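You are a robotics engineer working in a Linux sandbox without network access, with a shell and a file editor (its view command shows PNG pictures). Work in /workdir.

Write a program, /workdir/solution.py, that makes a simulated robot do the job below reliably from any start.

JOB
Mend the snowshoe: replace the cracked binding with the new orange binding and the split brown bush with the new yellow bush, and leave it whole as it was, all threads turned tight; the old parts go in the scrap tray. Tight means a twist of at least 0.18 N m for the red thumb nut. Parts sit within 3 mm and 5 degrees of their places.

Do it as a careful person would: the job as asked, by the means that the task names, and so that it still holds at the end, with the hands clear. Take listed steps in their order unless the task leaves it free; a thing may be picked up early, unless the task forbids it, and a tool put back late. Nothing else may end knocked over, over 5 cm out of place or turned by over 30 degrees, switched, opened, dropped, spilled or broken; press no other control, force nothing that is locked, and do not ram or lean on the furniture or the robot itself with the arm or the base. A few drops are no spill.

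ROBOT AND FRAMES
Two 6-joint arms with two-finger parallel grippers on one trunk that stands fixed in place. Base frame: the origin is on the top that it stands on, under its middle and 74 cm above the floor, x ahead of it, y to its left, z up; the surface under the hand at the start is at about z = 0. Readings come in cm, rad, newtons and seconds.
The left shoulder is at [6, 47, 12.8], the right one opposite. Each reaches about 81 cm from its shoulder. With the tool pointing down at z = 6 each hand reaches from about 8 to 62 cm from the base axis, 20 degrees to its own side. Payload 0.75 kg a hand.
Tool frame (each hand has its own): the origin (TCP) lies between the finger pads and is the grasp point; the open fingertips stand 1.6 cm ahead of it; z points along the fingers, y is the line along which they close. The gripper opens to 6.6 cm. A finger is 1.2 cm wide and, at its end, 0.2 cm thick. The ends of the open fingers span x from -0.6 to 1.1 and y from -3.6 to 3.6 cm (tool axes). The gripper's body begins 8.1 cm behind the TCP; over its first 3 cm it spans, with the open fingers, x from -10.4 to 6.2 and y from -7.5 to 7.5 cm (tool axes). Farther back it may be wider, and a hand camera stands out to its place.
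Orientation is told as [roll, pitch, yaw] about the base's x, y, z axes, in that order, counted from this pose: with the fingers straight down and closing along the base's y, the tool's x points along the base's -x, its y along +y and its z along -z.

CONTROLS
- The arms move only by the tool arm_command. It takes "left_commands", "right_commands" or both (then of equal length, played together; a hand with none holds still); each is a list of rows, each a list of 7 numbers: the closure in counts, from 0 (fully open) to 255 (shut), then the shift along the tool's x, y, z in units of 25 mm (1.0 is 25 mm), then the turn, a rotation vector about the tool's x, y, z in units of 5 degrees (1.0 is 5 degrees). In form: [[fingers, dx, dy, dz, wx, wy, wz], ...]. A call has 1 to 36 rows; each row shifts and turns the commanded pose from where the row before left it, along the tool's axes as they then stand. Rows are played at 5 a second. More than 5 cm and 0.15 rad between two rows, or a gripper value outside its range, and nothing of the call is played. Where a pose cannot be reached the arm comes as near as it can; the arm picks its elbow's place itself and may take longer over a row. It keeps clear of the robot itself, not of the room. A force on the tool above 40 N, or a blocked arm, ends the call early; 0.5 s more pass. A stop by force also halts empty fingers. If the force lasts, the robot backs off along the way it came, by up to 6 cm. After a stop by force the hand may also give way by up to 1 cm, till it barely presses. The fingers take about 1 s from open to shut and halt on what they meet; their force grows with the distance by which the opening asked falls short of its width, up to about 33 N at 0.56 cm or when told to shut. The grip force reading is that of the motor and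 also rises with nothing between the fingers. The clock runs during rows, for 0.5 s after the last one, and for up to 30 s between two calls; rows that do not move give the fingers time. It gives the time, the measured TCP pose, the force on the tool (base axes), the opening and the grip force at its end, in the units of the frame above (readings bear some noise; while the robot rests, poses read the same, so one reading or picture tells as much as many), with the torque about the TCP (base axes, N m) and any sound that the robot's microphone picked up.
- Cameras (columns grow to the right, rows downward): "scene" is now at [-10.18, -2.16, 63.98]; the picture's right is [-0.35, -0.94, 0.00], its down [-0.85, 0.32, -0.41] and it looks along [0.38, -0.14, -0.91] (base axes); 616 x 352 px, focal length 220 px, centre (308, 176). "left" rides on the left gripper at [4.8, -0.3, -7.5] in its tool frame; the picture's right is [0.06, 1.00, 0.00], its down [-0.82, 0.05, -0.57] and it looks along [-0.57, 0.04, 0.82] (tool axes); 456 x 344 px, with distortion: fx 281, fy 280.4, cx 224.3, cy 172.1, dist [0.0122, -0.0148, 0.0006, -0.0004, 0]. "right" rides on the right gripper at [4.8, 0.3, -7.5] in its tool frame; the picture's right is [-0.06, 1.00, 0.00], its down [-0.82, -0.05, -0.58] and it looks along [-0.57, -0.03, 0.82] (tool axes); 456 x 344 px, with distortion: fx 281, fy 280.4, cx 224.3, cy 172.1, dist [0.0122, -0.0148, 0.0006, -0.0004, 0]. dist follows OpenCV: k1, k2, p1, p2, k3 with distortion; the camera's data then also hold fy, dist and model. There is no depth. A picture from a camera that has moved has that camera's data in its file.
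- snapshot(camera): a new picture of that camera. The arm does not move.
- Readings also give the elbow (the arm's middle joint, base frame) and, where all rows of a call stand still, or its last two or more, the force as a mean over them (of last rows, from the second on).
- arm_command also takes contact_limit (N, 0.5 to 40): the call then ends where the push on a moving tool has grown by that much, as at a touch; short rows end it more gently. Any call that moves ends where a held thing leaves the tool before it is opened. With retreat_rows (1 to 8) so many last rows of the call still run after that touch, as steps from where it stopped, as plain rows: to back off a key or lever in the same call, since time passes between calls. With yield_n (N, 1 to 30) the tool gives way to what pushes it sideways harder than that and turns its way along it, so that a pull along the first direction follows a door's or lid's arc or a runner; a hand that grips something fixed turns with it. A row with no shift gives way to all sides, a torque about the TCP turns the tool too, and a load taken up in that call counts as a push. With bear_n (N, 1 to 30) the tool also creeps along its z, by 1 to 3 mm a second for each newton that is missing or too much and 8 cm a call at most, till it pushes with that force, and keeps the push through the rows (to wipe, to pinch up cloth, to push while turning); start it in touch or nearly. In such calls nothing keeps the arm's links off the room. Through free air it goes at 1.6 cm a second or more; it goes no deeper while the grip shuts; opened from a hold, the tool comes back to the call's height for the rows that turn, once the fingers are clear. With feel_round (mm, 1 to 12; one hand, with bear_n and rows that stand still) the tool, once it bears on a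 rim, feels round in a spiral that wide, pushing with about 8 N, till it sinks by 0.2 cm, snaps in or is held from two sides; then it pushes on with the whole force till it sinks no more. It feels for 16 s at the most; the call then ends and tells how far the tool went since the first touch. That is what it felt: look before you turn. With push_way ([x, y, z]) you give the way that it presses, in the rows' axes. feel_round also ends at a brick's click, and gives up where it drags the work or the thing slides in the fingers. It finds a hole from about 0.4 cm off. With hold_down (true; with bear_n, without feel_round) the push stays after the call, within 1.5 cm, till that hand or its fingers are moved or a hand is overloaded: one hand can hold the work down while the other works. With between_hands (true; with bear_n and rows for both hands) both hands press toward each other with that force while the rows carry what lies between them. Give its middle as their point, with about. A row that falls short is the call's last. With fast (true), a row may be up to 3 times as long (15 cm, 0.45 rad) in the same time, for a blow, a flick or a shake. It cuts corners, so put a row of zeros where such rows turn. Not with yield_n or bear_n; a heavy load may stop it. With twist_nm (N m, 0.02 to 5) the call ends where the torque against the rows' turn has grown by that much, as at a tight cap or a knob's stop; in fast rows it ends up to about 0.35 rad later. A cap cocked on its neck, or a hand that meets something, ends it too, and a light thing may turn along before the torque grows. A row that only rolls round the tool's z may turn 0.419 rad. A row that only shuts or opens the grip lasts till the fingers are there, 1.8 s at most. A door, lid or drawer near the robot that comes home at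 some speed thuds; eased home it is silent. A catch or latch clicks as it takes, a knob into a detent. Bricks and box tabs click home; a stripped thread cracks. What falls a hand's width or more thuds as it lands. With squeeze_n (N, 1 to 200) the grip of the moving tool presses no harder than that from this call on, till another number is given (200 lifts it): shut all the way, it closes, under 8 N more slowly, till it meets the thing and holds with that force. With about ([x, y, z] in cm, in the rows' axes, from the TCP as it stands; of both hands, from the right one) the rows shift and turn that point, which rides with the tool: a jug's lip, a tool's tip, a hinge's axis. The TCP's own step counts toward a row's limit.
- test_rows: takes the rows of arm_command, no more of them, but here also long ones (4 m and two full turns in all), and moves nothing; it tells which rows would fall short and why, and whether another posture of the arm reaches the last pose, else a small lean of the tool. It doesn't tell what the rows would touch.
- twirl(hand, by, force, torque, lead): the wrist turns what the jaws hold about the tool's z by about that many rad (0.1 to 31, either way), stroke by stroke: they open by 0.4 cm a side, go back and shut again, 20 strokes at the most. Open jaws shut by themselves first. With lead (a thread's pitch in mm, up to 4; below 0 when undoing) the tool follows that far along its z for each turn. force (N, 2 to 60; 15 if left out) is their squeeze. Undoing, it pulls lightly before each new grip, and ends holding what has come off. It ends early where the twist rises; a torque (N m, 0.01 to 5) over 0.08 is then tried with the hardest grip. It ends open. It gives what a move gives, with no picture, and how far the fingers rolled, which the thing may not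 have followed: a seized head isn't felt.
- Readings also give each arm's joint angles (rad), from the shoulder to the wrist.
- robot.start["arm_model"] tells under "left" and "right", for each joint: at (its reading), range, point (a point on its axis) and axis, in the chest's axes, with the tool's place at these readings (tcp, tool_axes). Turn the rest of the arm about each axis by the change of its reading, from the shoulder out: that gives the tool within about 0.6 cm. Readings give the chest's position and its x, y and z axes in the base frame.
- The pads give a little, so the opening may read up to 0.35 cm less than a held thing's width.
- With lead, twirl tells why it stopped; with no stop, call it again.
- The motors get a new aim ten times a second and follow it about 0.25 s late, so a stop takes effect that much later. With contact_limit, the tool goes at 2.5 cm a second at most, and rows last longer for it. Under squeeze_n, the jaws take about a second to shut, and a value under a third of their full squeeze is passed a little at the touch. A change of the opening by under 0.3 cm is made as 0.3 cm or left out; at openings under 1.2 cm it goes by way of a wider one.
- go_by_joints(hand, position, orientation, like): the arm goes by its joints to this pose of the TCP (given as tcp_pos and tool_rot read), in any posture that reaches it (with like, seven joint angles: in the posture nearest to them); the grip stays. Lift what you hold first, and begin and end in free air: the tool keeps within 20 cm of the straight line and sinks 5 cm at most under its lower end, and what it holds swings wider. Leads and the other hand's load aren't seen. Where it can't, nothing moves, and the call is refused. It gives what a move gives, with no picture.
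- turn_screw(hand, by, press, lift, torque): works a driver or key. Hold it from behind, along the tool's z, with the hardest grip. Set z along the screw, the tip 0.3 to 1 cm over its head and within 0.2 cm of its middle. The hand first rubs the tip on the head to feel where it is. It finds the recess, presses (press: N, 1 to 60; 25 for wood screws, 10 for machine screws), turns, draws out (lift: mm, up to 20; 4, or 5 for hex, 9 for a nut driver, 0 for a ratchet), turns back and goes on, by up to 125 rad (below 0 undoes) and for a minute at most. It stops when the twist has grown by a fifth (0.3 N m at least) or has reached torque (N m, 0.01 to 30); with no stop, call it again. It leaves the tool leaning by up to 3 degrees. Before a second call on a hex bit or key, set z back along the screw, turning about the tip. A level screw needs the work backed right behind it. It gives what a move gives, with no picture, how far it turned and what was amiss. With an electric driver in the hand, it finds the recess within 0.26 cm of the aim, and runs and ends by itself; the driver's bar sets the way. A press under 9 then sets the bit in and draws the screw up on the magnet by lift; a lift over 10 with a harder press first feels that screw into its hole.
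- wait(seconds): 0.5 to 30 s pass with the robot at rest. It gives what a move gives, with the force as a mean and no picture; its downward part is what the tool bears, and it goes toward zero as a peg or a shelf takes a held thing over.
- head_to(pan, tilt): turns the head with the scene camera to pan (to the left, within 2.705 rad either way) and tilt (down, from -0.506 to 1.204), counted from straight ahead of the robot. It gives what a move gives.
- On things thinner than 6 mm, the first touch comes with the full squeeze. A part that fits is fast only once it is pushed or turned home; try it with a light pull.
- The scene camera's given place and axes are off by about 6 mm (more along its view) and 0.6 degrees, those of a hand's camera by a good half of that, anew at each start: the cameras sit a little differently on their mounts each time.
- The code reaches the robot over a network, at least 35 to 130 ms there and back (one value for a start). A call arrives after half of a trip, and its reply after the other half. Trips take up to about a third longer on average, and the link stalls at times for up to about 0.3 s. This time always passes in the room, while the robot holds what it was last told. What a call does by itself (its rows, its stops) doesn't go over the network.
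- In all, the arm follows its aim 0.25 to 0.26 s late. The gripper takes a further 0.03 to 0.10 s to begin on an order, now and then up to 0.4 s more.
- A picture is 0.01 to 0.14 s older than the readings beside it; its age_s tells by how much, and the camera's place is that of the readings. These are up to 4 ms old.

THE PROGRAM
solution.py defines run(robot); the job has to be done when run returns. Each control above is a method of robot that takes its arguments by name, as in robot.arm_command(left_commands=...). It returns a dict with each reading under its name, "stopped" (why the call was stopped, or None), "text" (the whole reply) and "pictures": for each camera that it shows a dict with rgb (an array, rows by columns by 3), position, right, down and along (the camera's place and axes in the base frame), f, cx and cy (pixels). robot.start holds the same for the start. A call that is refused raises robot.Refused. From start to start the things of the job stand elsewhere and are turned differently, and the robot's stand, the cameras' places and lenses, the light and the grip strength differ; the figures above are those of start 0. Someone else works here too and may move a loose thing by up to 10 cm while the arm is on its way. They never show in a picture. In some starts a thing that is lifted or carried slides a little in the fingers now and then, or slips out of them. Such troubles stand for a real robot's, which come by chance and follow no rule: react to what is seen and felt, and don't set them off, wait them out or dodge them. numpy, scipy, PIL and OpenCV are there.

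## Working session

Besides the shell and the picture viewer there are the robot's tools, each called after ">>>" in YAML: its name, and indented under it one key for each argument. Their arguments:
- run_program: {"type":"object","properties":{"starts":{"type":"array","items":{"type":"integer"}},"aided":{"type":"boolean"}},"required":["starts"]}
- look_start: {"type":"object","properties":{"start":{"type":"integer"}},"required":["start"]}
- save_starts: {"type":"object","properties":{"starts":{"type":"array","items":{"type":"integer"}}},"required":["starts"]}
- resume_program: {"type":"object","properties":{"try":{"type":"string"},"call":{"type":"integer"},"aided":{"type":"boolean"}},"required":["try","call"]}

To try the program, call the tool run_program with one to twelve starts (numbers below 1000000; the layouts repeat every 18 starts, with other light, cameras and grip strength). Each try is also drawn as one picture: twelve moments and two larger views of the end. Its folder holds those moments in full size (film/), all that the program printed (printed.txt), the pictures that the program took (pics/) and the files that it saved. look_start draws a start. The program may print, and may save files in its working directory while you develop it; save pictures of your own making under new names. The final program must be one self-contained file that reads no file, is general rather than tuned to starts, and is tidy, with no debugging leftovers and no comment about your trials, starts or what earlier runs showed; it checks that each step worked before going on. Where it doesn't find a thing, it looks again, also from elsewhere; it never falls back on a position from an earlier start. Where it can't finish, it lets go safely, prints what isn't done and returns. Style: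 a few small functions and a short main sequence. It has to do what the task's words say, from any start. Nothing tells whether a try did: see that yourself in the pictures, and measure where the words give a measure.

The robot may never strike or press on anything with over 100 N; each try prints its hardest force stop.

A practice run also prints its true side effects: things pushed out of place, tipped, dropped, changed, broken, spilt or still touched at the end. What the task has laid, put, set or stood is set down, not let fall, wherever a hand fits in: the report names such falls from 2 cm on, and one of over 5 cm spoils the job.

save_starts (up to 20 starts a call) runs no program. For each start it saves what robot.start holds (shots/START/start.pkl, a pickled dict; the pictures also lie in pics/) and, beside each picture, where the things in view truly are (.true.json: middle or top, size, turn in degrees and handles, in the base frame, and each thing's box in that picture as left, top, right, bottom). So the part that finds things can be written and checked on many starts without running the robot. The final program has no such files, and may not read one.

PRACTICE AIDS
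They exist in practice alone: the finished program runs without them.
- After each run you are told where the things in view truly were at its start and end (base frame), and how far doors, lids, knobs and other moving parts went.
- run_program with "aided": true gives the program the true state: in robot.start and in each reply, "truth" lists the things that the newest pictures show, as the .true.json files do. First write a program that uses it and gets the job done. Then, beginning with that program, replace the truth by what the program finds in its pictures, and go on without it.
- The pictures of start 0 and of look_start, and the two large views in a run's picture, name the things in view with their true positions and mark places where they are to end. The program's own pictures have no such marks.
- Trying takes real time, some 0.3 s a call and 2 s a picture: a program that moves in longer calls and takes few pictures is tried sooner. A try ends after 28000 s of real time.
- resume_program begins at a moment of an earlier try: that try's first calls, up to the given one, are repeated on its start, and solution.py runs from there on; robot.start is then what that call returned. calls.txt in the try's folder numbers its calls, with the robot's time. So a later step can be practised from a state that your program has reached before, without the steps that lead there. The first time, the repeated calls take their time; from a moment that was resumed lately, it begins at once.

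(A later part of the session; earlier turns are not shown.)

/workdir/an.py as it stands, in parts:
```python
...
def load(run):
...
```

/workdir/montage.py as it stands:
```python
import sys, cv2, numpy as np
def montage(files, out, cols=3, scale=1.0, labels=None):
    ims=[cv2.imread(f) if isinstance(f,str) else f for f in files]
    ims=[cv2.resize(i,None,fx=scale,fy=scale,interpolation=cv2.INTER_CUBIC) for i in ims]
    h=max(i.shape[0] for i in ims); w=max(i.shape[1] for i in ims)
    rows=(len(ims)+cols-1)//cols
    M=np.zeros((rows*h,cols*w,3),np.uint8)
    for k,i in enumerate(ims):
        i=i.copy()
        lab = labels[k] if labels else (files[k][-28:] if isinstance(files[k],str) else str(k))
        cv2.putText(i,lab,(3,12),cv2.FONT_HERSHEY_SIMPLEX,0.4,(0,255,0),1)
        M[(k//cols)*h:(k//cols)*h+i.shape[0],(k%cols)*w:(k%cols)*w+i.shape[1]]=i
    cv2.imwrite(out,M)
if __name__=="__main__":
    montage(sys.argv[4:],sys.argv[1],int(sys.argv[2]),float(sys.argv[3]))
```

>>> run_program:
  starts: [4,22,40]
  aided: true

```text
start 4: the program ran to its end; ended at 88 s after 83 calls; force stops 0; side effects: none; picture: runs/016_start4/film.png
truly, at the start (base frame, cm): orange binding middle [37.4, -38.3, 2.7], turned -79.0 degrees; yellow bush middle [37.8, -4.5, 3.1], turned -90.0 degrees; new yellow bush middle [15.1, -24.5, 0.6], turned 57.0 degrees; red thumb nut middle [37.8, -4.5, 4.4], turned -90.0 degrees; red thumb nut middle [26.2, -4.5, 4.4], turned -90.0 degrees; cracked binding middle [32.0, -1.0, 4.7], turned -90.0 degrees; scrap tray top [32.6, 40.2, 0.4], turned -104.0 degrees; blue snowshoe middle [32.0, 0.1, 2.5], turned -90.0 degrees; snowshoe leaflet middle [57.6, 4.2, 13.3], turned -90.0 degrees; scrap tray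 middle [32.6, 40.2, 1.8], turned -104.0 degrees
truly, at the end (base frame, cm): orange binding middle [37.4, -38.3, 2.7], turned -79.0 degrees; yellow bush middle [37.9, -7.0, 3.1], turned -108.0 degrees; new yellow bush middle [15.1, -24.5, 0.6], turned 57.0 degrees; red thumb nut middle [37.9, -7.0, 4.4], turned -130.0 degrees; red thumb nut middle [26.9, -3.5, 4.4], turned -129.0 degrees; cracked binding middle [33.5, -1.9, 4.7], turned -108.0 degrees; scrap tray top [32.6, 40.2, 0.4], turned -104.0 degrees; blue snowshoe middle [33.8, -0.8, 2.5], turned -108.0 degrees; snowshoe leaflet middle [57.6, 4.2, 13.3], turned -90.0 degrees; scrap tray middle [32.6, 40.2, 1.8], turned -104.0 degrees
6  5.44] Fz=13.5 gap=2.3
   q5=-0.185 e=[-1. 13. -0.  0. -2. 12.] Tz=0.15 p=[37.73 -6.96  5.43] Fz=8.6 gap=2.3
   q5=-0.090 e=[-1. 12.  2.  1. -5. 17.] Tz=0.27 p=[37.73 -6.96  5.43] Fz=14.6 gap=2.3
   q5=0.011 e=[-2. 12.  1.  2. -3. 16.] Tz=0.32 p=[37.73 -6.96  5.43] Fz=11.2 gap=2.3
   q5=0.102 e=[-2. 13. -1.  2. -1. 25.] Tz=0.42 p=[37.74 -6.95  5.42] Fz=16.1 gap=2.3
      T 66 red thumb nut [37.8, -7.0, 4.4] -108 0; red thumb nut [26.4, -4.6, 4.4] -123 0; blue snowshoe [33.1, -1.3, 2.5] -102 0; snowshoe leaflet [57.6, 4.2, 13.3] -90 0
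   q5=0.166 e=[-2. 12. -0.  2. -1. 31.] Tz=0.42 p=[37.75 -6.95  5.42] Fz=5.4 gap=2.3
   q5=0.233 e=[-2. 11.  2.  4. -4. 34.] Tz=0.45 p=[37.75 -6.96  5.42] Fz=7.7 gap=2.3
      T 69 red thumb nut [37.8, -7.0, 4.4] -114 0; red thumb nut [26.4, -4.6, 4.4] -123 0; blue snowshoe [33.1, -1.3, 2.5] -102 0; snowshoe leaflet [57.6, 4.2, 13.3] -90 0
   q5=0.306 e=[-2. 13. -1.  3. -1. 31.] Tz=0.54 p=[37.75 -6.95  5.41] Fz=7.7 gap=2.33
   q5=0.368 e=[-2. 11.  2.  3. -4. 39.] Tz=0.67 p=[37.75 -6.96  5.41] Fz=6.0 gap=2.33
      T 72 red thumb nut [37.8, -7.0, 4.4] -120 0; red thumb nut [26.4, -4.6, 4.4] -123 0; blue snowshoe [33.1, -1.3, 2.5] -102 0; snowshoe leaflet [57.6, 4.2, 13.3] -90 0
   q5=0.437 e=[-2. 11.  2.  4. -5. 40.] Tz=0.59 p=[37.76 -6.97  5.4 ] Fz=6.7 gap=2.35
   q5=0.505 e=[-2. 11.  3.  4. -5. 42.] Tz=0.61 p=[37.78 -6.97  5.43] Fz=6.6 gap=2.38
      T 75 red thumb nut [37.8, -7.0, 4.4] -125 0; red thumb nut [26.5, -4.4, 4.4] -125 0; blue snowshoe [33.2, -1.2, 2.5] -103 0; snowshoe leaflet [57.6, 4.2, 13.3] -90 0
   q5=0.587 e=[-0. 10.  3.  4. -1. 30.] Tz=0.45 p=[37.89 -6.95  5.39] Fz=6.8 gap=2.38
   q5=0.649 e=[-0. 10.  2.  4. -1. 38.] Tz=0.49 p=[37.87 -6.96  5.38] Fz=6.5 gap=2.4
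      T 78 red thumb nut [38.0, -7.0, 4.4] -130 0; red thumb nut [26.9, -3.5, 4.4] -129 0; blue snowshoe [33.8, -0.8, 2.5] -108 0; snowshoe leaflet [57.6, 4.2, 13.3] -90 0
unpress #80 t=83.7 p=[37.84 -6.96  5.39] tilt=[-0.3 -0.3] q5=0.65 e=[ -0. -20.   3.   3.  -3.   0.] Fz=-0.3 Tz=0.0 gap=2.4 ff=33.4 
open #81 t=84.8 p=[37.77 -7.03  5.42] tilt=[-0.5 -0.5] q5=0.65 e=[ -1. -20.   4.   3.  -9.  -0.] Fz=-3.5 Tz=-0.03 gap=4.01 ff=0.1 
 up #82 t=88.0 p=[37.76 -6.98 11.07] tilt=[-0.3 -0.4] q5=0.65 e=[ -1. -41. -15.   2.   6.  -0.] Fz=-9.2 Tz=-0.01 gap=4.01 ff=0.1 err=[-0.   0.5  0.7]
      T 83 red thumb nut [37.9, -7.0, 4.4] -130 0; red thumb nut [26.9, -3.5, 4.4] -129 0; blue snowshoe [33.8, -0.8, 2.5] -108 0; snowshoe leaflet [57.6, 4.2, 13.3] -90 0

start 22: the program ran to its end; ended at 94 s after 85 calls; force stops 0; side effects: none; picture: runs/016_start22/film.png
truly, at the start (base frame, cm): orange binding middle [37.4, -38.3, 2.7], turned -79.0 degrees; yellow bush middle [37.8, -4.5, 3.1], turned -90.0 degrees; new yellow bush middle [15.1, -24.5, 0.6], turned 57.0 degrees; red thumb nut middle [37.8, -4.5, 4.4], turned -90.0 degrees; red thumb nut middle [26.2, -4.5, 4.4], turned -90.0 degrees; cracked binding middle [32.0, -1.0, 4.7], turned -90.0 degrees; scrap tray top [32.6, 40.2, 0.4], turned -104.0 degrees; blue snowshoe middle [32.0, 0.1, 2.5], turned -90.0 degrees; snowshoe leaflet middle [57.6, 4.2, 13.3], turned -90.0 degrees; scrap tray middle [32.6, 40.2, 1.8], turned -104.0 degrees
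truly, at the end (base frame, cm): orange binding middle [37.4, -38.3, 2.7], turned -79.0 degrees; yellow bush middle [37.8, -6.9, 3.1], turned -109.0 degrees; new yellow bush middle [15.1, -24.5, 0.6], turned 57.0 degrees; red thumb nut middle [37.8, -6.9, 4.4], turned -131.0 degrees; red thumb nut middle [26.8, -3.2, 4.4], turned -129.0 degrees; cracked binding middle [33.4, -1.7, 4.7], turned -109.0 degrees; scrap tray top [32.6, 40.2, 0.4], turned -104.0 degrees; blue snowshoe middle [33.8, -0.6, 2.5], turned -109.0 degrees; snowshoe leaflet middle [57.6, 4.2, 13.3], turned -90.0 degrees; scrap tray middle [32.6, 40.2, 1.8], turned -104.0 degrees
6.82  5.22] Fz=11.4 gap=2.3
   q5=-0.188 e=[ 0. 17. -6. -3.  3. 16.] Tz=0.15 p=[37.63 -6.81  5.21] Fz=9.9 gap=2.3
   q5=-0.097 e=[ 0. 17. -6. -3.  3. 25.] Tz=0.24 p=[37.64 -6.82  5.21] Fz=11.4 gap=2.3
   q5=-0.001 e=[ 0. 17. -5. -3.  1. 29.] Tz=0.33 p=[37.64 -6.83  5.21] Fz=13.6 gap=2.3
   q5=0.098 e=[-0. 18. -6. -2.  3. 30.] Tz=0.4 p=[37.64 -6.82  5.21] Fz=10.8 gap=2.3
      T 68 red thumb nut [37.6, -6.9, 4.4] -108 0; red thumb nut [26.3, -4.5, 4.4] -122 0; blue snowshoe [32.9, -1.2, 2.5] -102 0; snowshoe leaflet [57.6, 4.2, 13.3] -90 0
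   q5=0.166 e=[ 0. 17. -6. -2.  3. 32.] Tz=0.46 p=[37.65 -6.82  5.2 ] Fz=11.7 gap=2.3
   q5=0.235 e=[-0. 16. -4. -1.  1. 33.] Tz=0.55 p=[37.65 -6.82  5.2 ] Fz=12.1 gap=2.32
      T 71 red thumb nut [37.6, -6.9, 4.4] -115 0; red thumb nut [26.3, -4.5, 4.4] -122 0; blue snowshoe [32.9, -1.2, 2.5] -102 0; snowshoe leaflet [57.6, 4.2, 13.3] -90 0
   q5=0.301 e=[-0. 17. -6. -1.  4. 37.] Tz=0.62 p=[37.66 -6.82  5.2 ] Fz=12.4 gap=2.32
   q5=0.368 e=[-0. 17. -5. -0.  4. 40.] Tz=0.61 p=[37.68 -6.82  5.2 ] Fz=12.6 gap=2.32
      T 74 red thumb nut [37.7, -6.9, 4.4] -120 0; red thumb nut [26.3, -4.5, 4.4] -122 0; blue snowshoe [33.0, -1.1, 2.5] -102 0; snowshoe leaflet [57.6, 4.2, 13.3] -90 0
   q5=0.435 e=[-0. 16. -4.  2.  5. 43.] Tz=0.59 p=[37.73 -6.79  5.18] Fz=10.2 gap=2.32
   q5=0.501 e=[-0. 16. -4.  1.  5. 47.] Tz=0.63 p=[37.74 -6.79  5.18] Fz=9.1 gap=2.35
      T 77 red thumb nut [37.7, -6.9, 4.4] -127 0; red thumb nut [26.5, -3.8, 4.4] -126 0; blue snowshoe [33.4, -0.9, 2.5] -105 0; snowshoe leaflet [57.6, 4.2, 13.3] -90 0
   q5=0.579 e=[ 1. 16. -4.  2.  6. 39.] Tz=0.57 p=[37.78 -6.81  5.17] Fz=11.5 gap=2.35
   q5=0.648 e=[-0. 16. -5.  2.  5. 40.] Tz=0.59 p=[37.74 -6.82  5.16] Fz=9.6 gap=2.4
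      T 80 red thumb nut [37.8, -6.9, 4.4] -131 0; red thumb nut [26.8, -3.2, 4.4] -129 0; blue snowshoe [33.8, -0.6, 2.5] -109 0; snowshoe leaflet [57.6, 4.2, 13.3] -90 0
unpress #82 t=89.5 p=[37.73 -6.81  5.16] tilt=[0.4 0.3] q5=0.65 e=[  0. -19.  -6.   0.   7.   1.] Fz=6.1 Tz=0.14 gap=2.4 ff=33.7 
open #83 t=90.5 p=[37.66 -6.84  5.  ] tilt=[0.3 0.3] q5=0.65 e=[  0. -19. -11.  -1.  11.   1.] Fz=2.2 Tz=0.09 gap=4.0 ff=0.1 
 up #84 t=93.8 p=[37.5  -6.87 10.8 ] tilt=[0.1 0.3] q5=0.65 e=[ -1. -40. -24.  -3.  11.  -0.] Fz=-9.8 Tz=-0.03 gap=4.0 ff=0.0 err=[-1.5 -0.3 -2. ]
      T 85 red thumb nut [37.8, -6.9, 4.4] -131 0; red thumb nut [26.8, -3.2, 4.4] -129 0; blue snowshoe [33.8, -0.6, 2.5] -109 0; snowshoe leaflet [57.6, 4.2, 13.3] -90 0

start 40: the program ran to its end; ended at 89 s after 84 calls; force stops 0; side effects: none; picture: runs/016_start40/film.png
truly, at the start (base frame, cm): orange binding middle [37.4, -38.3, 2.7], turned -79.0 degrees; yellow bush middle [37.8, -4.5, 3.1], turned -90.0 degrees; new yellow bush middle [15.1, -24.5, 0.6], turned 57.0 degrees; red thumb nut middle [37.8, -4.5, 4.4], turned -90.0 degrees; red thumb nut middle [26.2, -4.5, 4.4], turned -90.0 degrees; cracked binding middle [32.0, -1.0, 4.7], turned -90.0 degrees; scrap tray top [32.6, 40.2, 0.4], turned -104.0 degrees; blue snowshoe middle [32.0, 0.1, 2.5], turned -90.0 degrees; snowshoe leaflet middle [57.6, 4.2, 13.3], turned -90.0 degrees; scrap tray middle [32.6, 40.2, 1.8], turned -104.0 degrees
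truly, at the end (base frame, cm): orange binding middle [37.4, -38.3, 2.7], turned -79.0 degrees; yellow bush middle [38.1, -5.2, 3.1], turned -109.0 degrees; new yellow bush middle [15.1, -24.5, 0.6], turned 57.0 degrees; red thumb nut middle [38.1, -5.2, 4.4], turned -131.0 degrees; red thumb nut middle [27.1, -1.5, 4.4], turned -131.0 degrees; cracked binding middle [33.7, 0.0, 4.7], turned -109.0 degrees; scrap tray top [32.6, 40.2, 0.4], turned -104.0 degrees; blue snowshoe middle [34.1, 1.1, 2.5], turned -109.0 degrees; snowshoe leaflet middle [57.6, 4.2, 13.3], turned -90.0 degrees; scrap tray middle [32.6, 40.2, 1.8], turned -104.0 degrees
42] Fz=14.2 gap=2.31
   q5=-0.177 e=[-2. 13. -0. -1. -6. 19.] Tz=0.29 p=[37.82 -5.15  5.42] Fz=11.8 gap=2.31
   q5=-0.080 e=[-2. 13. -1.  0. -5. 22.] Tz=0.32 p=[37.82 -5.15  5.42] Fz=9.2 gap=2.31
   q5=0.017 e=[-3. 12. -0.  2. -4. 26.] Tz=0.47 p=[37.86 -5.13  5.42] Fz=11.4 gap=2.31
   q5=0.118 e=[-2. 11.  3.  3. -7. 24.] Tz=0.49 p=[37.88 -5.11  5.42] Fz=11.6 gap=2.31
      T 67 red thumb nut [37.9, -5.2, 4.4] -106 0; red thumb nut [26.4, -4.2, 4.4] -117 0; blue snowshoe [32.6, -0.1, 2.5] -95 0; snowshoe leaflet [57.6, 4.2, 13.3] -90 0
   q5=0.178 e=[-2. 11.  2.  1. -4. 34.] Tz=0.58 p=[37.9  -5.1   5.41] Fz=12.7 gap=2.31
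   q5=0.246 e=[-1. 10.  3.  1. -5. 36.] Tz=0.52 p=[37.91 -5.1   5.41] Fz=7.5 gap=2.31
      T 70 red thumb nut [37.9, -5.2, 4.4] -113 0; red thumb nut [26.4, -4.1, 4.4] -118 0; blue snowshoe [32.6, 0.0, 2.5] -95 0; snowshoe leaflet [57.6, 4.2, 13.3] -90 0
   q5=0.317 e=[-1. 10.  5.  2. -4. 35.] Tz=0.51 p=[38.   -5.1   5.41] Fz=6.6 gap=2.33
   q5=0.387 e=[-1. 10.  4.  3. -3. 35.] Tz=0.57 p=[38.02 -5.1   5.4 ] Fz=12.4 gap=2.33
      T 73 red thumb nut [38.0, -5.2, 4.4] -120 0; red thumb nut [26.6, -3.2, 4.4] -122 0; blue snowshoe [33.1, 0.4, 2.5] -100 0; snowshoe leaflet [57.6, 4.2, 13.3] -90 0
   q5=0.462 e=[-0.  9.  5.  3. -4. 30.] Tz=0.55 p=[38.04 -5.1   5.4 ] Fz=10.1 gap=2.33
   q5=0.526 e=[-0. 10.  4.  3. -3. 36.] Tz=0.5 p=[38.04 -5.11  5.39] Fz=9.4 gap=2.35
      T 76 red thumb nut [38.1, -5.2, 4.4] -126 0; red thumb nut [26.8, -2.3, 4.4] -127 0; blue snowshoe [33.6, 0.7, 2.5] -105 0; snowshoe leaflet [57.6, 4.2, 13.3] -90 0
   q5=0.593 e=[-0.  8.  6.  4. -5. 39.] Tz=0.59 p=[38.04 -5.11  5.38] Fz=13.5 gap=2.35
   q5=0.669 e=[-1.  9.  4.  4. -2. 34.] Tz=0.55 p=[38.04 -5.11  5.37] Fz=11.2 gap=2.39
      T 79 red thumb nut [38.1, -5.2, 4.4] -131 0; red thumb nut [27.1, -1.5, 4.4] -131 0; blue snowshoe [34.1, 1.1, 2.5] -109 0; snowshoe leaflet [57.6, 4.2, 13.3] -90 0
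unpress #81 t=84.5 p=[38.03 -5.11  5.37] tilt=[ 0.5 -0.4] q5=0.67 e=[ -0. -19.   4.   2.  -2.   3.] Fz=6.1 Tz=0.01 gap=2.39 ff=33.2 
open #82 t=85.5 p=[37.76 -5.21  4.88] tilt=[ 0.1 -0.4] q5=0.66 e=[ -1. -19. -14.  -4.   9.   5.] Fz=0.1 Tz=-0.05 gap=3.99 ff=0.1 
 up #83 t=88.8 p=[37.6  -5.27 11.03] tilt=[-0.1 -0.3] q5=0.66 e=[ -2. -36. -23.  -3.   6.  -3.] Fz=-9.2 Tz=-0.04 gap=3.99 ff=0.0 err=[-1.6 -0.6  0.3]
      T 84 red thumb nut [38.1, -5.2, 4.4] -131 0; red thumb nut [27.1, -1.5, 4.4] -131 0; blue snowshoe [34.1, 1.1, 2.5] -109 0; snowshoe leaflet [57.6, 4.2, 13.3] -90 0
```

```bash
cd /workdir && cut -c1-170 runs/016_start4/printed.txt; cut -c1-170 runs/016_start22/printed.txt | head -40
```

```text
 mv #1 t=3.1 p=[26.05 -4.51 10.65] tilt=[ 0.1 -0.2] q5=0.06 e=[ -2.   1. -19.   5.   5.  -7.] Fz=-1.5 Tz=0.04 gap=6.6 ff=0.1 err=[-1.5 -0.1 -3.5]
      T 2 red thumb nut [37.8, -4.5, 4.4] -90 0; red thumb nut [26.2, -4.5, 4.4] -90 0; blue snowshoe [32.0, 0.1, 2.5] -90 0; snowshoe leaflet [57.6, 4.2, 13.3] -90 0
 ld #4 t=6.9 p=[26.25 -4.53  5.66] tilt=[-0.1 -0.2] q5=0.06 e=[-1.  0.  9.  1. -8. -0.] Fz=5.9 Tz=0.1 gap=4.01 ff=0.1 err=[ 0.5 -0.3  0.6]
 ct #9 t=12.7 p=[26.26 -4.54  5.66] tilt=[ 0.  -0.3] q5=0.06 e=[ -1. -18.  -3.   7.  -0.  -1.] Fz=-0.4 Tz=0.05 gap=4.01 ff=0.1 err=[ 0.6 -0.4  0.6]
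grip #10 t=13.8 p=[26.23 -4.52  5.66] tilt=[-0.1 -0.2] q5=0.06 e=[ -1. -18.  -3.   5.  -0.   0.] Fz=0.4 Tz=0.05 gap=2.33 ff=32.5 
press #11 t=15.2 p=[26.24 -4.53  5.65] tilt=[-0.1 -0.2] q5=0.05 e=[-0. 16. -3.  5.  0.  2.] Fz=10.9 Tz=0.02 gap=2.33 ff=32.5 
free
   q5=-0.026 e=[  0.  16.  -4.   3.   2. -18.] Tz=-0.18 p=[26.23 -4.51  5.63] Fz=7.9 gap=2.3
   q5=-0.125 e=[ -0.  16.  -3.   4.   2. -19.] Tz=-0.11 p=[26.23 -4.5   5.63] Fz=9.3 gap=2.3
   q5=-0.228 e=[ -1.  15.  -2.   4.  -0. -16.] Tz=-0.14 p=[26.22 -4.5   5.63] Fz=8.0 gap=2.3
   q5=-0.335 e=[-1. 16. -3.  3.  1. -9.] Tz=-0.11 p=[26.21 -4.5   5.63] Fz=8.7 gap=2.3
   q5=-0.432 e=[ -1.  16.  -3.   3.   1. -12.] Tz=-0.05 p=[26.2  -4.49  5.63] Fz=10.1 gap=2.3
   q5=-0.531 e=[ -1.  16.  -4.   4.   2. -14.] Tz=-0.05 p=[26.19 -4.5   5.63] Fz=10.6 gap=2.3
      T 18 red thumb nut [37.9, -4.5, 4.4] -90 0; red thumb nut [26.3, -4.5, 4.4] -59 0; blue snowshoe [32.1, 0.1, 2.5] -90 0; snowshoe leaflet [57.6, 4.2, 13.3] -90 0
tighten
   q5=-0.453 e=[-1. 16. -3.  3.  1.  9.] Tz=0.13 p=[26.2  -4.49  5.64] Fz=8.2 gap=2.3
   q5=-0.347 e=[-1. 16. -3.  3.  1.  3.] Tz=0.11 p=[26.21 -4.49  5.63] Fz=8.0 gap=2.3
   q5=-0.256 e=[ 0. 15. -2.  2. -1. 12.] Tz=0.16 p=[26.22 -4.5   5.62] Fz=10.3 gap=2.3
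   q5=-0.162 e=[ 0. 15. -1.  2. -1. 18.] Tz=0.27 p=[26.23 -4.5   5.62] Fz=11.0 gap=2.3
   q5=-0.060 e=[-0. 15. -2.  3. -0. 16.] Tz=0.3 p=[26.23 -4.5   5.63] Fz=6.1 gap=2.3
   q5=0.033 e=[ 0. 15. -2.  3. -0. 23.] Tz=0.38 p=[26.24 -4.5   5.63] Fz=9.9 gap=2.3
   q5=0.126 e=[ 0. 15. -3.  3.  1. 30.] Tz=0.44 p=[26.25 -4.51  5.62] Fz=9.7 gap=2.3
      T 26 red thumb nut [37.9, -4.5, 4.4] -90 0; red thumb nut [26.3, -4.5, 4.4] -97 0; blue snowshoe [32.1, 0.1, 2.5] -90 0; snowshoe leaflet [57.6, 4.2, 13.3] -90 0
   q5=0.196 e=[ 0. 16. -3.  4.  2. 30.] Tz=0.49 p=[26.25 -4.51  5.62] Fz=9.5 gap=2.3
   q5=0.256 e=[ 1. 15. -3.  2.  1. 40.] Tz=0.47 p=[26.26 -4.51  5.6 ] Fz=7.9 gap=2.3
      T 29 red thumb nut [37.9, -4.5, 4.4] -90 0; red thumb nut [26.3, -4.5, 4.4] -103 0; blue snowshoe [32.1, 0.1, 2.5] -90 0; snowshoe leaflet [57.6, 4.2, 13.3] -90 0
   q5=0.327 e=[ 0. 15. -3.  4.  1. 39.] Tz=0.54 p=[26.26 -4.52  5.61] Fz=8.1 gap=2.33
   q5=0.396 e=[ 0. 14. -2.  5.  0. 40.] Tz=0.62 p=[26.28 -4.52  5.58] Fz=7.7 gap=2.33
      T 32 red thumb nut [37.9, -4.6, 4.4] -90 0; red thumb nut [26.3, -4.5, 4.4] -109 0; blue snowshoe [32.1, 0.1, 2.5] -90 0; snowshoe leaflet [57.6, 4.2, 13.3] -90 0
   q5=0.462 e=[ 1. 14. -3.  3.  1. 44.] Tz=0.61 p=[26.26 -4.53  5.56] Fz=8.1 gap=2.35
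   q5=0.539 e=[ 0. 14. -2.  4. -1. 37.] Tz=0.47 p=[26.26 -4.55  5.55] Fz=7.1 gap=2.35
      T 35 red thumb nut [37.8, -5.5, 4.4] -95 0; red thumb nut [26.3, -4.5, 4.4] -115 0; blue snowshoe [32.4, -0.4, 2.5] -95 0; snowshoe leaflet [57.6, 4.2, 13.3] -90 0
   q5=0.612 e=[ 0. 13. -2.  9. -2. 34.] Tz=0.52 p=[26.33 -4.6   5.53] Fz=7.7 gap=2.35
   q5=0.690 e=[ 1. 12. -1.  8. -3. 26.] Tz=0.44 p=[26.35 -4.61  5.52] Fz=6.9 gap=2.35
      T 38 red thumb nut [37.7, -7.0, 4.4] -102 0; red thumb nut [26.3, -4.6, 4.4] -123 0; blue snowshoe [33.0, -1.3, 2.5] -102 0; snowshoe leaflet [57.6, 4.2, 13.3] -90 
unpress #40 t=42.1 p=[26.34 -4.6   5.53] tilt=[-0.1 -0.6] q5=0.69 e=[  1. -18.  -0.   8.  -4.   3.] Fz=-0.8 Tz=0.07 gap=2.35 ff=33.1 
open #41 t=43.0 p=[26.28 -4.52  5.56] tilt=[-0.1 -0.4] q5=0.70 e=[ -0. -18.   0.   6.  -3.  -6.] Fz=-0.2 Tz=0.06 gap=4.06 ff=0.1 
 up #42 t=46.2 p=[26.27 -4.54 10.84] tilt=[-0.1 -0.8] q5=0.70 e=[ -2. -43.  -9.   4.  -1.  -4.] Fz=-9.8 Tz=-0.02 gap=4.06 ff=0.1 err=[-0.  -0.2 -1.6]
      T 43 red thumb nut [37.7, -7.0, 4.4] -102 0; red thumb nut [26.3, -4.6, 4.4] -124 0; blue snowshoe [33.0, -1.3, 2.5] -102 0; snowshoe leaflet [57.6, 4.2, 13.3] -90 
 mv #44 t=48.4 p=[37.7  -4.63 10.83] tilt=[-0.1 -0.1] q5=0.05 e=[ -2.   6. -26.   2.  10.  -1.] Fz=-6.0 Tz=-0.07 gap=4.06 ff=0.1 err=[-1.  -1.3 -1.7]
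      T 45 red thumb nut [37.7, -7.0, 4.4] -102 0; red thumb nut [26.3, -4.6, 4.4] -124 0; blue snowshoe [33.0, -1.3, 2.5] -102 0; snowshoe leaflet [57.6, 4.2, 13.3] -90 
 ld #47 t=52.0 p=[37.82 -7.17  5.49] tilt=[-0.2 -0.5] q5=0.02 e=[  0. -46.  10.   1. -11.   2.] Fz=-0.4 Tz=0.0 gap=4.06 ff=0.0 err=[ 1.2 -1.7 -1.1]
 ct #49 t=54.2 p=[37.69 -7.    5.48] tilt=[-0.4  0.1] q5=0.02 e=[ -0. -19.  -7.  -3.   2.   3.] Fz=-3.3 Tz=-0.01 gap=4.06 ff=0.0 err=[-0.1  0.  -1.2]
grip #50 t=55.4 p=[37.68 -7.    5.48] tilt=[-0.3 -0.1] q5=0.03 e=[ -1. -19.  -7.   0.   2.   1.] Fz=0.3 Tz=0.02 gap=2.33 ff=33.1 
press #51 t=56.8 p=[37.69 -7.02  5.47] tilt=[-0.4 -0.1] q5=0.03 e=[-1. 16. -5.  0. -0.  1.] Fz=7.4 Tz=-0.02 gap=2.33 ff=33.0 
free
   q5=-0.058 e=[ -1.  12.   1.  -0.  -6. -15.] Tz=-0.18 p=[37.71 -6.99  5.45] Fz=7.3 gap=2.3
   q5=-0.163 e=[ -1.  12.   2.  -0.  -7. -10.] Tz=-0.12 p=[37.71 -6.98  5.45] Fz=7.7 gap=2.3
   q5=-0.264 e=[-1. 12.  1. -0. -5. -9.] Tz=-0.11 p=[37.72 -6.97  5.45] Fz=7.5 gap=2.3
   q5=-0.368 e=[-1. 12.  1. -1. -5. -5.] Tz=-0.07 p=[37.72 -6.97  5.45] Fz=9.2 gap=2.3
   q5=-0.467 e=[-1. 11.  3. -1. -7. -6.] Tz=-0.04 p=[37.72 -6.97  5.45] Fz=13.8 gap=2.3
   q5=-0.567 e=[-1. 13. -0.  0. -4. -6.] Tz=-0.05 p=[37.72 -6.97  5.45] Fz=9.0 gap=2.3
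      T 58 red thumb nut [37.8, -7.1, 4.4] -70 0; red thumb nut [26.4, -4.6, 4.4] -123 0; blue snowshoe [33.0, -1.3, 2.5] -102 0; snowshoe leaflet [57.6, 4.2, 13.3] -90 0
tighten
   q5=-0.474 e=[-1. 12.  2. -1. -6.  1.] Tz=0.05 p=[37.72 -6.97  5.44] Fz=11.7 gap=2.3
   q5=-0.375 e=[-2. 12.  2.  1. -5.  2.] Tz=0.06 p=[37.72 -6.96  5.44] Fz=11.6 gap=2.3
   q5=-0.279 e=[-1. 13.  0.  1. -3.  6.] Tz=0.1 p=[37.73 -6.96  5.44] Fz=13.5 gap=2.3
   q5=-0.185 e=[-1. 13. -0.  0. -2. 12.] Tz=0.15 p=[37.73 -6.96  5.43] Fz=8.6 gap=2.3
   q5=-0.090 e=[-1. 12.  2.  1. -5. 17.] Tz=0.27 p=[37.73 -6.96  5.43] Fz=14.6 gap=2.3
   q5=0.011 e=[-2. 12.  1.  2. -3. 16.] Tz=0.32 p=[37.73 -6.96  5.43] Fz=11.2 gap=2.3
   q5=0.102 e=[-2. 13. -1.  2. -1. 25.] Tz=0.42 p=[37.74 -6.95  5.42] Fz=16.1 gap=2.3
      T 66 red thumb nut [37.8, -7.0, 4.4] -108 0; red thumb nut [26.4, -4.6, 4.4] -123 0; blue snowshoe [33.1, -1.3, 2.5] -102 0; snowshoe leaflet [57.6, 4.2, 13.3] -90 
   q5=0.166 e=[-2. 12. -0.  2. -1. 31.] Tz=0.42 p=[37.75 -6.95  5.42] Fz=5.4 gap=2.3
   q5=0.233 e=[-2. 11.  2.  4. -4. 34.] Tz=0.45 p=[37.75 -6.96  5.42] Fz=7.7 gap=2.3
      T 69 red thumb nut [37.8, -7.0, 4.4] -114 0; red thumb nut [26.4, -4.6, 4.4] -123 0; blue snowshoe [33.1, -1.3, 2.5] -102 0; snowshoe leaflet [57.6, 4.2, 13.3] -90 
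   q5=0.306 e=[-2. 13. -1.  3. -1. 31.] Tz=0.54 p=[37.75 -6.95  5.41] Fz=7.7 gap=2.33
   q5=0.368 e=[-2. 11.  2.  3. -4. 39.] Tz=0.67 p=[37.75 -6.96  5.41] Fz=6.0 gap=2.33
      T 72 red thumb nut [37.8, -7.0, 4.4] -120 0; red thumb nut [26.4, -4.6, 4.4] -123 0; blue snowshoe [33.1, -1.3, 2.5] -102 0; snowshoe leaflet [57.6, 4.2, 13.3] -90 
   q5=0.437 e=[-2. 11.  2.  4. -5. 40.] Tz=0.59 p=[37.76 -6.97  5.4 ] Fz=6.7 gap=2.35
   q5=0.505 e=[-2. 11.  3.  4. -5. 42.] Tz=0.61 p=[37.78 -6.97  5.43] Fz=6.6 gap=2.38
      T 75 red thumb nut [37.8, -7.0, 4.4] -125 0; red thumb nut [26.5, -4.4, 4.4] -125 0; blue snowshoe [33.2, -1.2, 2.5] -103 0; snowshoe leaflet [57.6, 4.2, 13.3] -90 
   q5=0.587 e=[-0. 10.  3.  4. -1. 30.] Tz=0.45 p=[37.89 -6.95  5.39] Fz=6.8 gap=2.38
   q5=0.649 e=[-0. 10.  2.  4. -1. 38.] Tz=0.49 p=[37.87 -6.96  5.38] Fz=6.5 gap=2.4
      T 78 red thumb nut [38.0, -7.0, 4.4] -130 0; red thumb nut [26.9, -3.5, 4.4] -129 0; blue snowshoe [33.8, -0.8, 2.5] -108 0; snowshoe leaflet [57.6, 4.2, 13.3] -90 
unpress #80 t=83.7 p=[37.84 -6.96  5.39] tilt=[-0.3 -0.3] q5=0.65 e=[ -0. -20.   3.   3.  -3.   0.] Fz=-0.3 Tz=0.0 gap=2.4 ff=33.4 
open #81 t=84.8 p=[37.77 -7.03  5.42] tilt=[-0.5 -0.5] q5=0.65 e=[ -1. -20.   4.   3.  -9.  -0.] Fz=-3.5 Tz=-0.03 gap=4.01 ff=0.1 
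 up #82 t=88.0 p=[37.76 -6.98 11.07] tilt=[-0.3 -0.4] q5=0.65 e=[ -1. -41. -15.   2.   6.  -0.] Fz=-9.2 Tz=-0.01 gap=4.01 ff=0.1 err=[-0.   0.5  0.7]
      T 83 red thumb nut [37.9, -7.0, 4.4] -130 0; red thumb nut [26.9, -3.5, 4.4] -129 0; blue snowshoe [33.8, -0.8, 2.5] -108 0; snowshoe leaflet [57.6, 4.2, 13.3] -90 
 mv #1 t=3.0 p=[26.03 -4.46 10.89] tilt=[-0.2  0.2] q5=0.06 e=[  0.   3. -15.  -3.   2.  -3.] Fz=-1.4 Tz=0.0 gap=6.59 ff=0.1 err=[-1.7  0.4 -1.1]
      T 2 red thumb nut [37.8, -4.5, 4.4] -90 0; red thumb nut [26.2, -4.5, 4.4] -90 0; blue snowshoe [32.0, 0.1, 2.5] -90 0; snowshoe leaflet [57.6, 4.2, 13.3] -90 0
 ld #4 t=7.0 p=[26.22 -4.65  5.44] tilt=[ 0.1 -0.1] q5=0.06 e=[-1.  4. -4. -1.  4.  4.] Fz=7.4 Tz=0.05 gap=4.0 ff=0.1 err=[ 0.2 -1.5 -1.6]
 ct #8 t=11.8 p=[26.24 -4.49  5.43] tilt=[0.2 0.4] q5=0.06 e=[ -1. -17.  -5.   4.   7.  -0.] Fz=1.8 Tz=0.04 gap=4.0 ff=0.1 err=[ 0.4  0.1 -1.7]
grip #9 t=13.0 p=[26.17 -4.49  5.35] tilt=[0.  0.4] q5=0.06 e=[ -1. -18.  -6.   0.   7.   1.] Fz=-0.1 Tz=-0.01 gap=2.32 ff=32.7 
press #10 t=14.4 p=[26.18 -4.5   5.34] tilt=[0.1 0.4] q5=0.06 e=[-0. 19. -8.  0.  9.  3.] Fz=8.5 Tz=0.01 gap=2.32 ff=32.7 
free
   q5=-0.021 e=[  0.  18.  -6.  -1.   7. -19.] Tz=-0.25 p=[26.17 -4.51  5.32] Fz=6.7 gap=2.3
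   q5=-0.127 e=[  0.  17.  -6.  -1.   6. -14.] Tz=-0.22 p=[26.17 -4.51  5.32] Fz=9.4 gap=2.3
   q5=-0.231 e=[  0.  18.  -7.  -2.   7. -10.] Tz=-0.08 p=[26.16 -4.51  5.32] Fz=10.5 gap=2.3
   q5=-0.331 e=[  0.  18.  -7.  -2.   7. -10.] Tz=-0.05 p=[26.16 -4.51  5.31] Fz=9.8 gap=2.3
   q5=-0.435 e=[ 0. 17. -6. -3.  6. -6.] Tz=-0.07 p=[26.15 -4.51  5.32] Fz=8.6 gap=2.3
   q5=-0.538 e=[-0. 17. -6. -2.  6. -3.] Tz=-0.04 p=[26.15 -4.51  5.32] Fz=10.1 gap=2.3
      T 17 red thumb nut [37.8, -4.5, 4.4] -90 0; red thumb nut [26.2, -4.5, 4.4] -59 0; blue snowshoe [32.0, 0.1, 2.5] -90 0; snowshoe leaflet [57.6, 4.2, 13.3] -90 0
tighten
   q5=-0.449 e=[-0. 15. -3. -1.  2.  8.] Tz=0.08 p=[26.16 -4.5   5.31] Fz=8.3 gap=2.3
   q5=-0.351 e=[-0. 16. -4. -1.  4. 10.] Tz=0.14 p=[26.16 -4.51  5.31] Fz=9.7 gap=2.3
   q5=-0.255 e=[-1. 16. -3.  1.  3. 14.] Tz=0.21 p=[26.17 -4.51  5.31] Fz=9.7 gap=2.3
   q5=-0.161 e=[-0. 16. -4. -1.  4. 20.] Tz=0.22 p=[26.17 -4.51  5.31] Fz=10.9 gap=2.3
   q5=-0.062 e=[ 0. 15. -2. -1.  2. 21.] Tz=0.3 p=[26.18 -4.51  5.3 ] Fz=9.5 gap=2.3
   q5=0.036 e=[-0. 15. -3.  0.  2. 23.] Tz=0.32 p=[26.18 -4.51  5.3 ] Fz=7.4 gap=2.3
   q5=0.128 e=[-1. 14. -2.  1.  2. 31.] Tz=0.36 p=[26.18 -4.51  5.29] Fz=7.3 gap=2.3
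      T 25 red thumb nut [37.8, -4.5, 4.4] -90 0; red thumb nut [26.2, -4.5, 4.4] -97 0; blue snowshoe [32.0, 0.1, 2.5] -90 0; snowshoe leaflet [57.6, 4.2, 13.3] -90 0
   q5=0.192 e=[-0. 15. -3.  1.  2. 37.] Tz=0.49 p=[26.19 -4.51  5.29] Fz=10.2 gap=2.32
   q5=0.260 e=[-1. 15. -3.  1.  2. 39.] Tz=0.56 p=[26.18 -4.51  5.28] Fz=10.2 gap=2.32
      T 28 red thumb nut [37.8, -4.5, 4.4] -90 0; red thumb nut [26.2, -4.5, 4.4] -103 0; blue snowshoe [32.0, 0.1, 2.5] -90 0; snowshoe leaflet [57.6, 4.2, 13.3] -90 0
   q5=0.329 e=[-0. 15. -3.  1.  2. 40.] Tz=0.56 p=[26.18 -4.52  5.28] Fz=11.1 gap=2.32
   q5=0.399 e=[-0. 15. -4. -1.  4. 40.] Tz=0.59 p=[26.17 -4.51  5.27] Fz=10.8 gap=2.32
      T 31 red thumb nut [37.8, -4.8, 4.4] -91 0; red thumb nut [26.2, -4.5, 4.4] -109 0; blue snowshoe [32.1, 0.0, 2.5] -91 0; snowshoe leaflet [57.6, 4.2, 13.3] -90 0
   q5=0.471 e=[-1. 14. -3.  0.  3. 38.] Tz=0.6 p=[26.16 -4.51  5.25] Fz=9.7 gap=2.35
   q5=0.539 e=[-1. 13. -2.  1.  1. 40.] Tz=0.59 p=[26.15 -4.51  5.24] Fz=9.9 gap=2.35
      T 34 red thumb nut [37.7, -5.5, 4.4] -95 0; red thumb nut [26.2, -4.5, 4.4] -115 0; blue snowshoe [32.4, -0.4, 2.5] -95 0; snowshoe leaflet [57.6, 4.2, 13.3] -90 0
   q5=0.609 e=[ 0. 14. -4.  1.  3. 40.] Tz=0.5 p=[26.2  -4.53  5.23] Fz=10.7 gap=2.38
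   q5=0.681 e=[ 1. 14. -4. -0.  3. 38.] Tz=0.53 p=[26.22 -4.55  5.23] Fz=11.3 gap=2.38
      T 37 red thumb nut [37.6, -6.9, 4.4] -102 0; red thumb nut [26.3, -4.5, 4.4] -122 0; blue snowshoe [32.9, -1.2, 2.5] -102 0; snowshoe leaflet [57.6, 4.2, 13.3] -90 
unpress #39 t=42.6 p=[26.22 -4.54  5.24] tilt=[-0.1  0.1] q5=0.68 e=[  1. -17.  -3.   0.   3.   5.] Fz=3.8 Tz=-0.03 gap=2.38 ff=33.0 
open #40 t=43.6 p=[26.15 -4.53  5.25] tilt=[-0.3  0.1] q5=0.67 e=[  1. -18.  -2.  -3.  -1.   6.] Fz=1.5 Tz=0.03 gap=3.97 ff=0.0 
 up #41 t=46.8 p=[26.05 -4.68 10.73] tilt=[-0.3  0. ] q5=0.68 e=[ -1. -34. -27.  -0.  15.   0.] Fz=-9.7 Tz=-0.01 gap=3.97 ff=0.0 err=[-1.  -1.5 -2.7]
      T 42 red thumb nut [37.6, -6.9, 4.4] -102 0; red thumb nut [26.3, -4.5, 4.4] -122 0; blue snowshoe [32.9, -1.2, 2.5] -102 0; snowshoe leaflet [57.6, 4.2, 13.3] -90 
 mv #43 t=49.1 p=[37.78 -4.57 10.7 ] tilt=[-0.2 -0.3] q5=0.06 e=[ -2.   0. -17.  -2.   7.  -6.] Fz=-5.5 Tz=-0.11 gap=3.97 ff=0.0 err=[-0.2 -0.7 -3. ]
```

```bash
cd /workdir
python3 - <<'P'
import glob,cv2
from montage import montage
fs=[f'shots/{i}/pics/000_scene.png' for i in range(18)]
montage([cv2.imread(f)[:270,60:560] for f in fs[:16]],'v/a.png',4,.95,[str(i) for i in range(18)])
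P
python3 -c "
import pickle
s=pickle.load(open('/workdir/shots/1/start.pkl','rb'));print(s.keys());print({k:v for k,v in s['pictures']['scene'].items() if k!='rgb'})
for i in range(18):
    s=pickle.load(open(f'/workdir/shots/{i}/start.pkl','rb'));c=s['pictures']['scene'];print(i,c['position'],c['f'],s['head pan, tilt'],s['left_tcp_pos'],s['right_tcp_pos'])
"
```

```text
dict_keys(['stopped', 'text', 'time_s', 'left_tcp_pos', 'left_tool_rot', 'left_contact_force', 'left_ft_torque', 'left_finger_gap', 'left_finger_force', 'left_joint angles', 'left_elbow', 'right_tcp_pos', 'right_tool_rot', 'right_contact_force', 'right_ft_torque', 'right_finger_gap', 'right_finger_force', 'right_joint angles', 'right_elbow', 'chest position', 'chest axes', 'head pan, tilt', 'pictures', 'arm_model'])
{'position': array([-9.27, -2.92, 65.05]), 'right': array([-0.3979, -0.9174,  0.    ]), 'down': array([-0.7675,  0.3328, -0.5478]), 'along': array([ 0.5026, -0.218 , -0.8366]), 'f': 217.7, 'cx': 308.0, 'cy': 176.0, 'age_s': 0.034}
0 [-10.18  -2.16  63.98] 219.8 [-0.356, 1.148] [34.5, 8.25, 22.32] [31.23, -27.78, 29.06]
1 [-9.27 -2.92 65.05] 217.7 [-0.408, 0.991] [39.55, 47.06, 20.38] [33.93, -45.81, 34.14]
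2 [-9.46 -1.99 64.52] 274.8 [-0.295, 1.065] [39.64, 46.92, 27.57] [36.23, -38.18, 27.95]
3 [-9.75 -0.09 64.02] 242.5 [-0.014, 1.143] [35.68, 21.83, 22.4] [39.55, -47.08, 21.93]
4 [-9.95  0.8  63.9 ] 250.8 [0.131, 1.162] [34.17, 9.56, 25.05] [38.44, -24.13, 22.4]
5 [-8.36 -0.86 65.45] 224.4 [-0.113, 0.937] [34.62, 7.77, 22.26] [28.95, -20.37, 27.97]
6 [-8.6  -2.06 65.44] 254.8 [-0.271, 0.939] [39.56, 46.97, 20.38] [31.45, -33.15, 32.27]
7 [-8.29  0.6  65.52] 213.8 [0.079, 0.929] [36.74, 20.14, 22.42] [33.85, -10.41, 22.33]
8 [-8.54 -1.41 65.34] 286.1 [-0.187, 0.953] [39.54, 47.06, 20.41] [31.42, -27.74, 30.72]
9 [-8.49 -0.45 65.26] 280.3 [-0.061, 0.963] [29.07, 0.66, 22.28] [30.53, -35.32, 29.64]
10 [-10.03   0.82  63.84] 227.8 [0.136, 1.171] [36.19, 21.0, 22.46] [32.76, -13.51, 22.33]
11 [-7.53 -0.08 65.81] 255.3 [-0.01, 0.852] [28.81, 3.76, 26.15] [28.59, -30.63, 33.28]
12 [-8.82 -1.53 65.06] 253.2 [-0.209, 0.99] [29.02, 0.49, 22.15] [28.74, -30.38, 35.01]
13 [-8.46  0.43 65.29] 279.8 [0.056, 0.958] [35.32, 3.19, 22.09] [29.82, -33.77, 28.74]
14 [-9.75  0.67 64.05] 242.2 [0.108, 1.138] [31.86, 15.49, 22.43] [33.93, -10.24, 24.87]
15 [-8.07 -0.19 65.77] 263.4 [-0.024, 0.897] [35.25, 4.58, 22.67] [36.85, -32.42, 26.98]
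16 [-9.69 -1.87 64.3 ] 275.5 [-0.288, 1.1] [39.61, 46.96, 25.34] [29.74, -39.13, 25.77]
17 [-9.42 -0.68 64.32] 214.4 [-0.103, 1.096] [29.02, -0.06, 22.17] [27.46, -39.95, 24.95]
```

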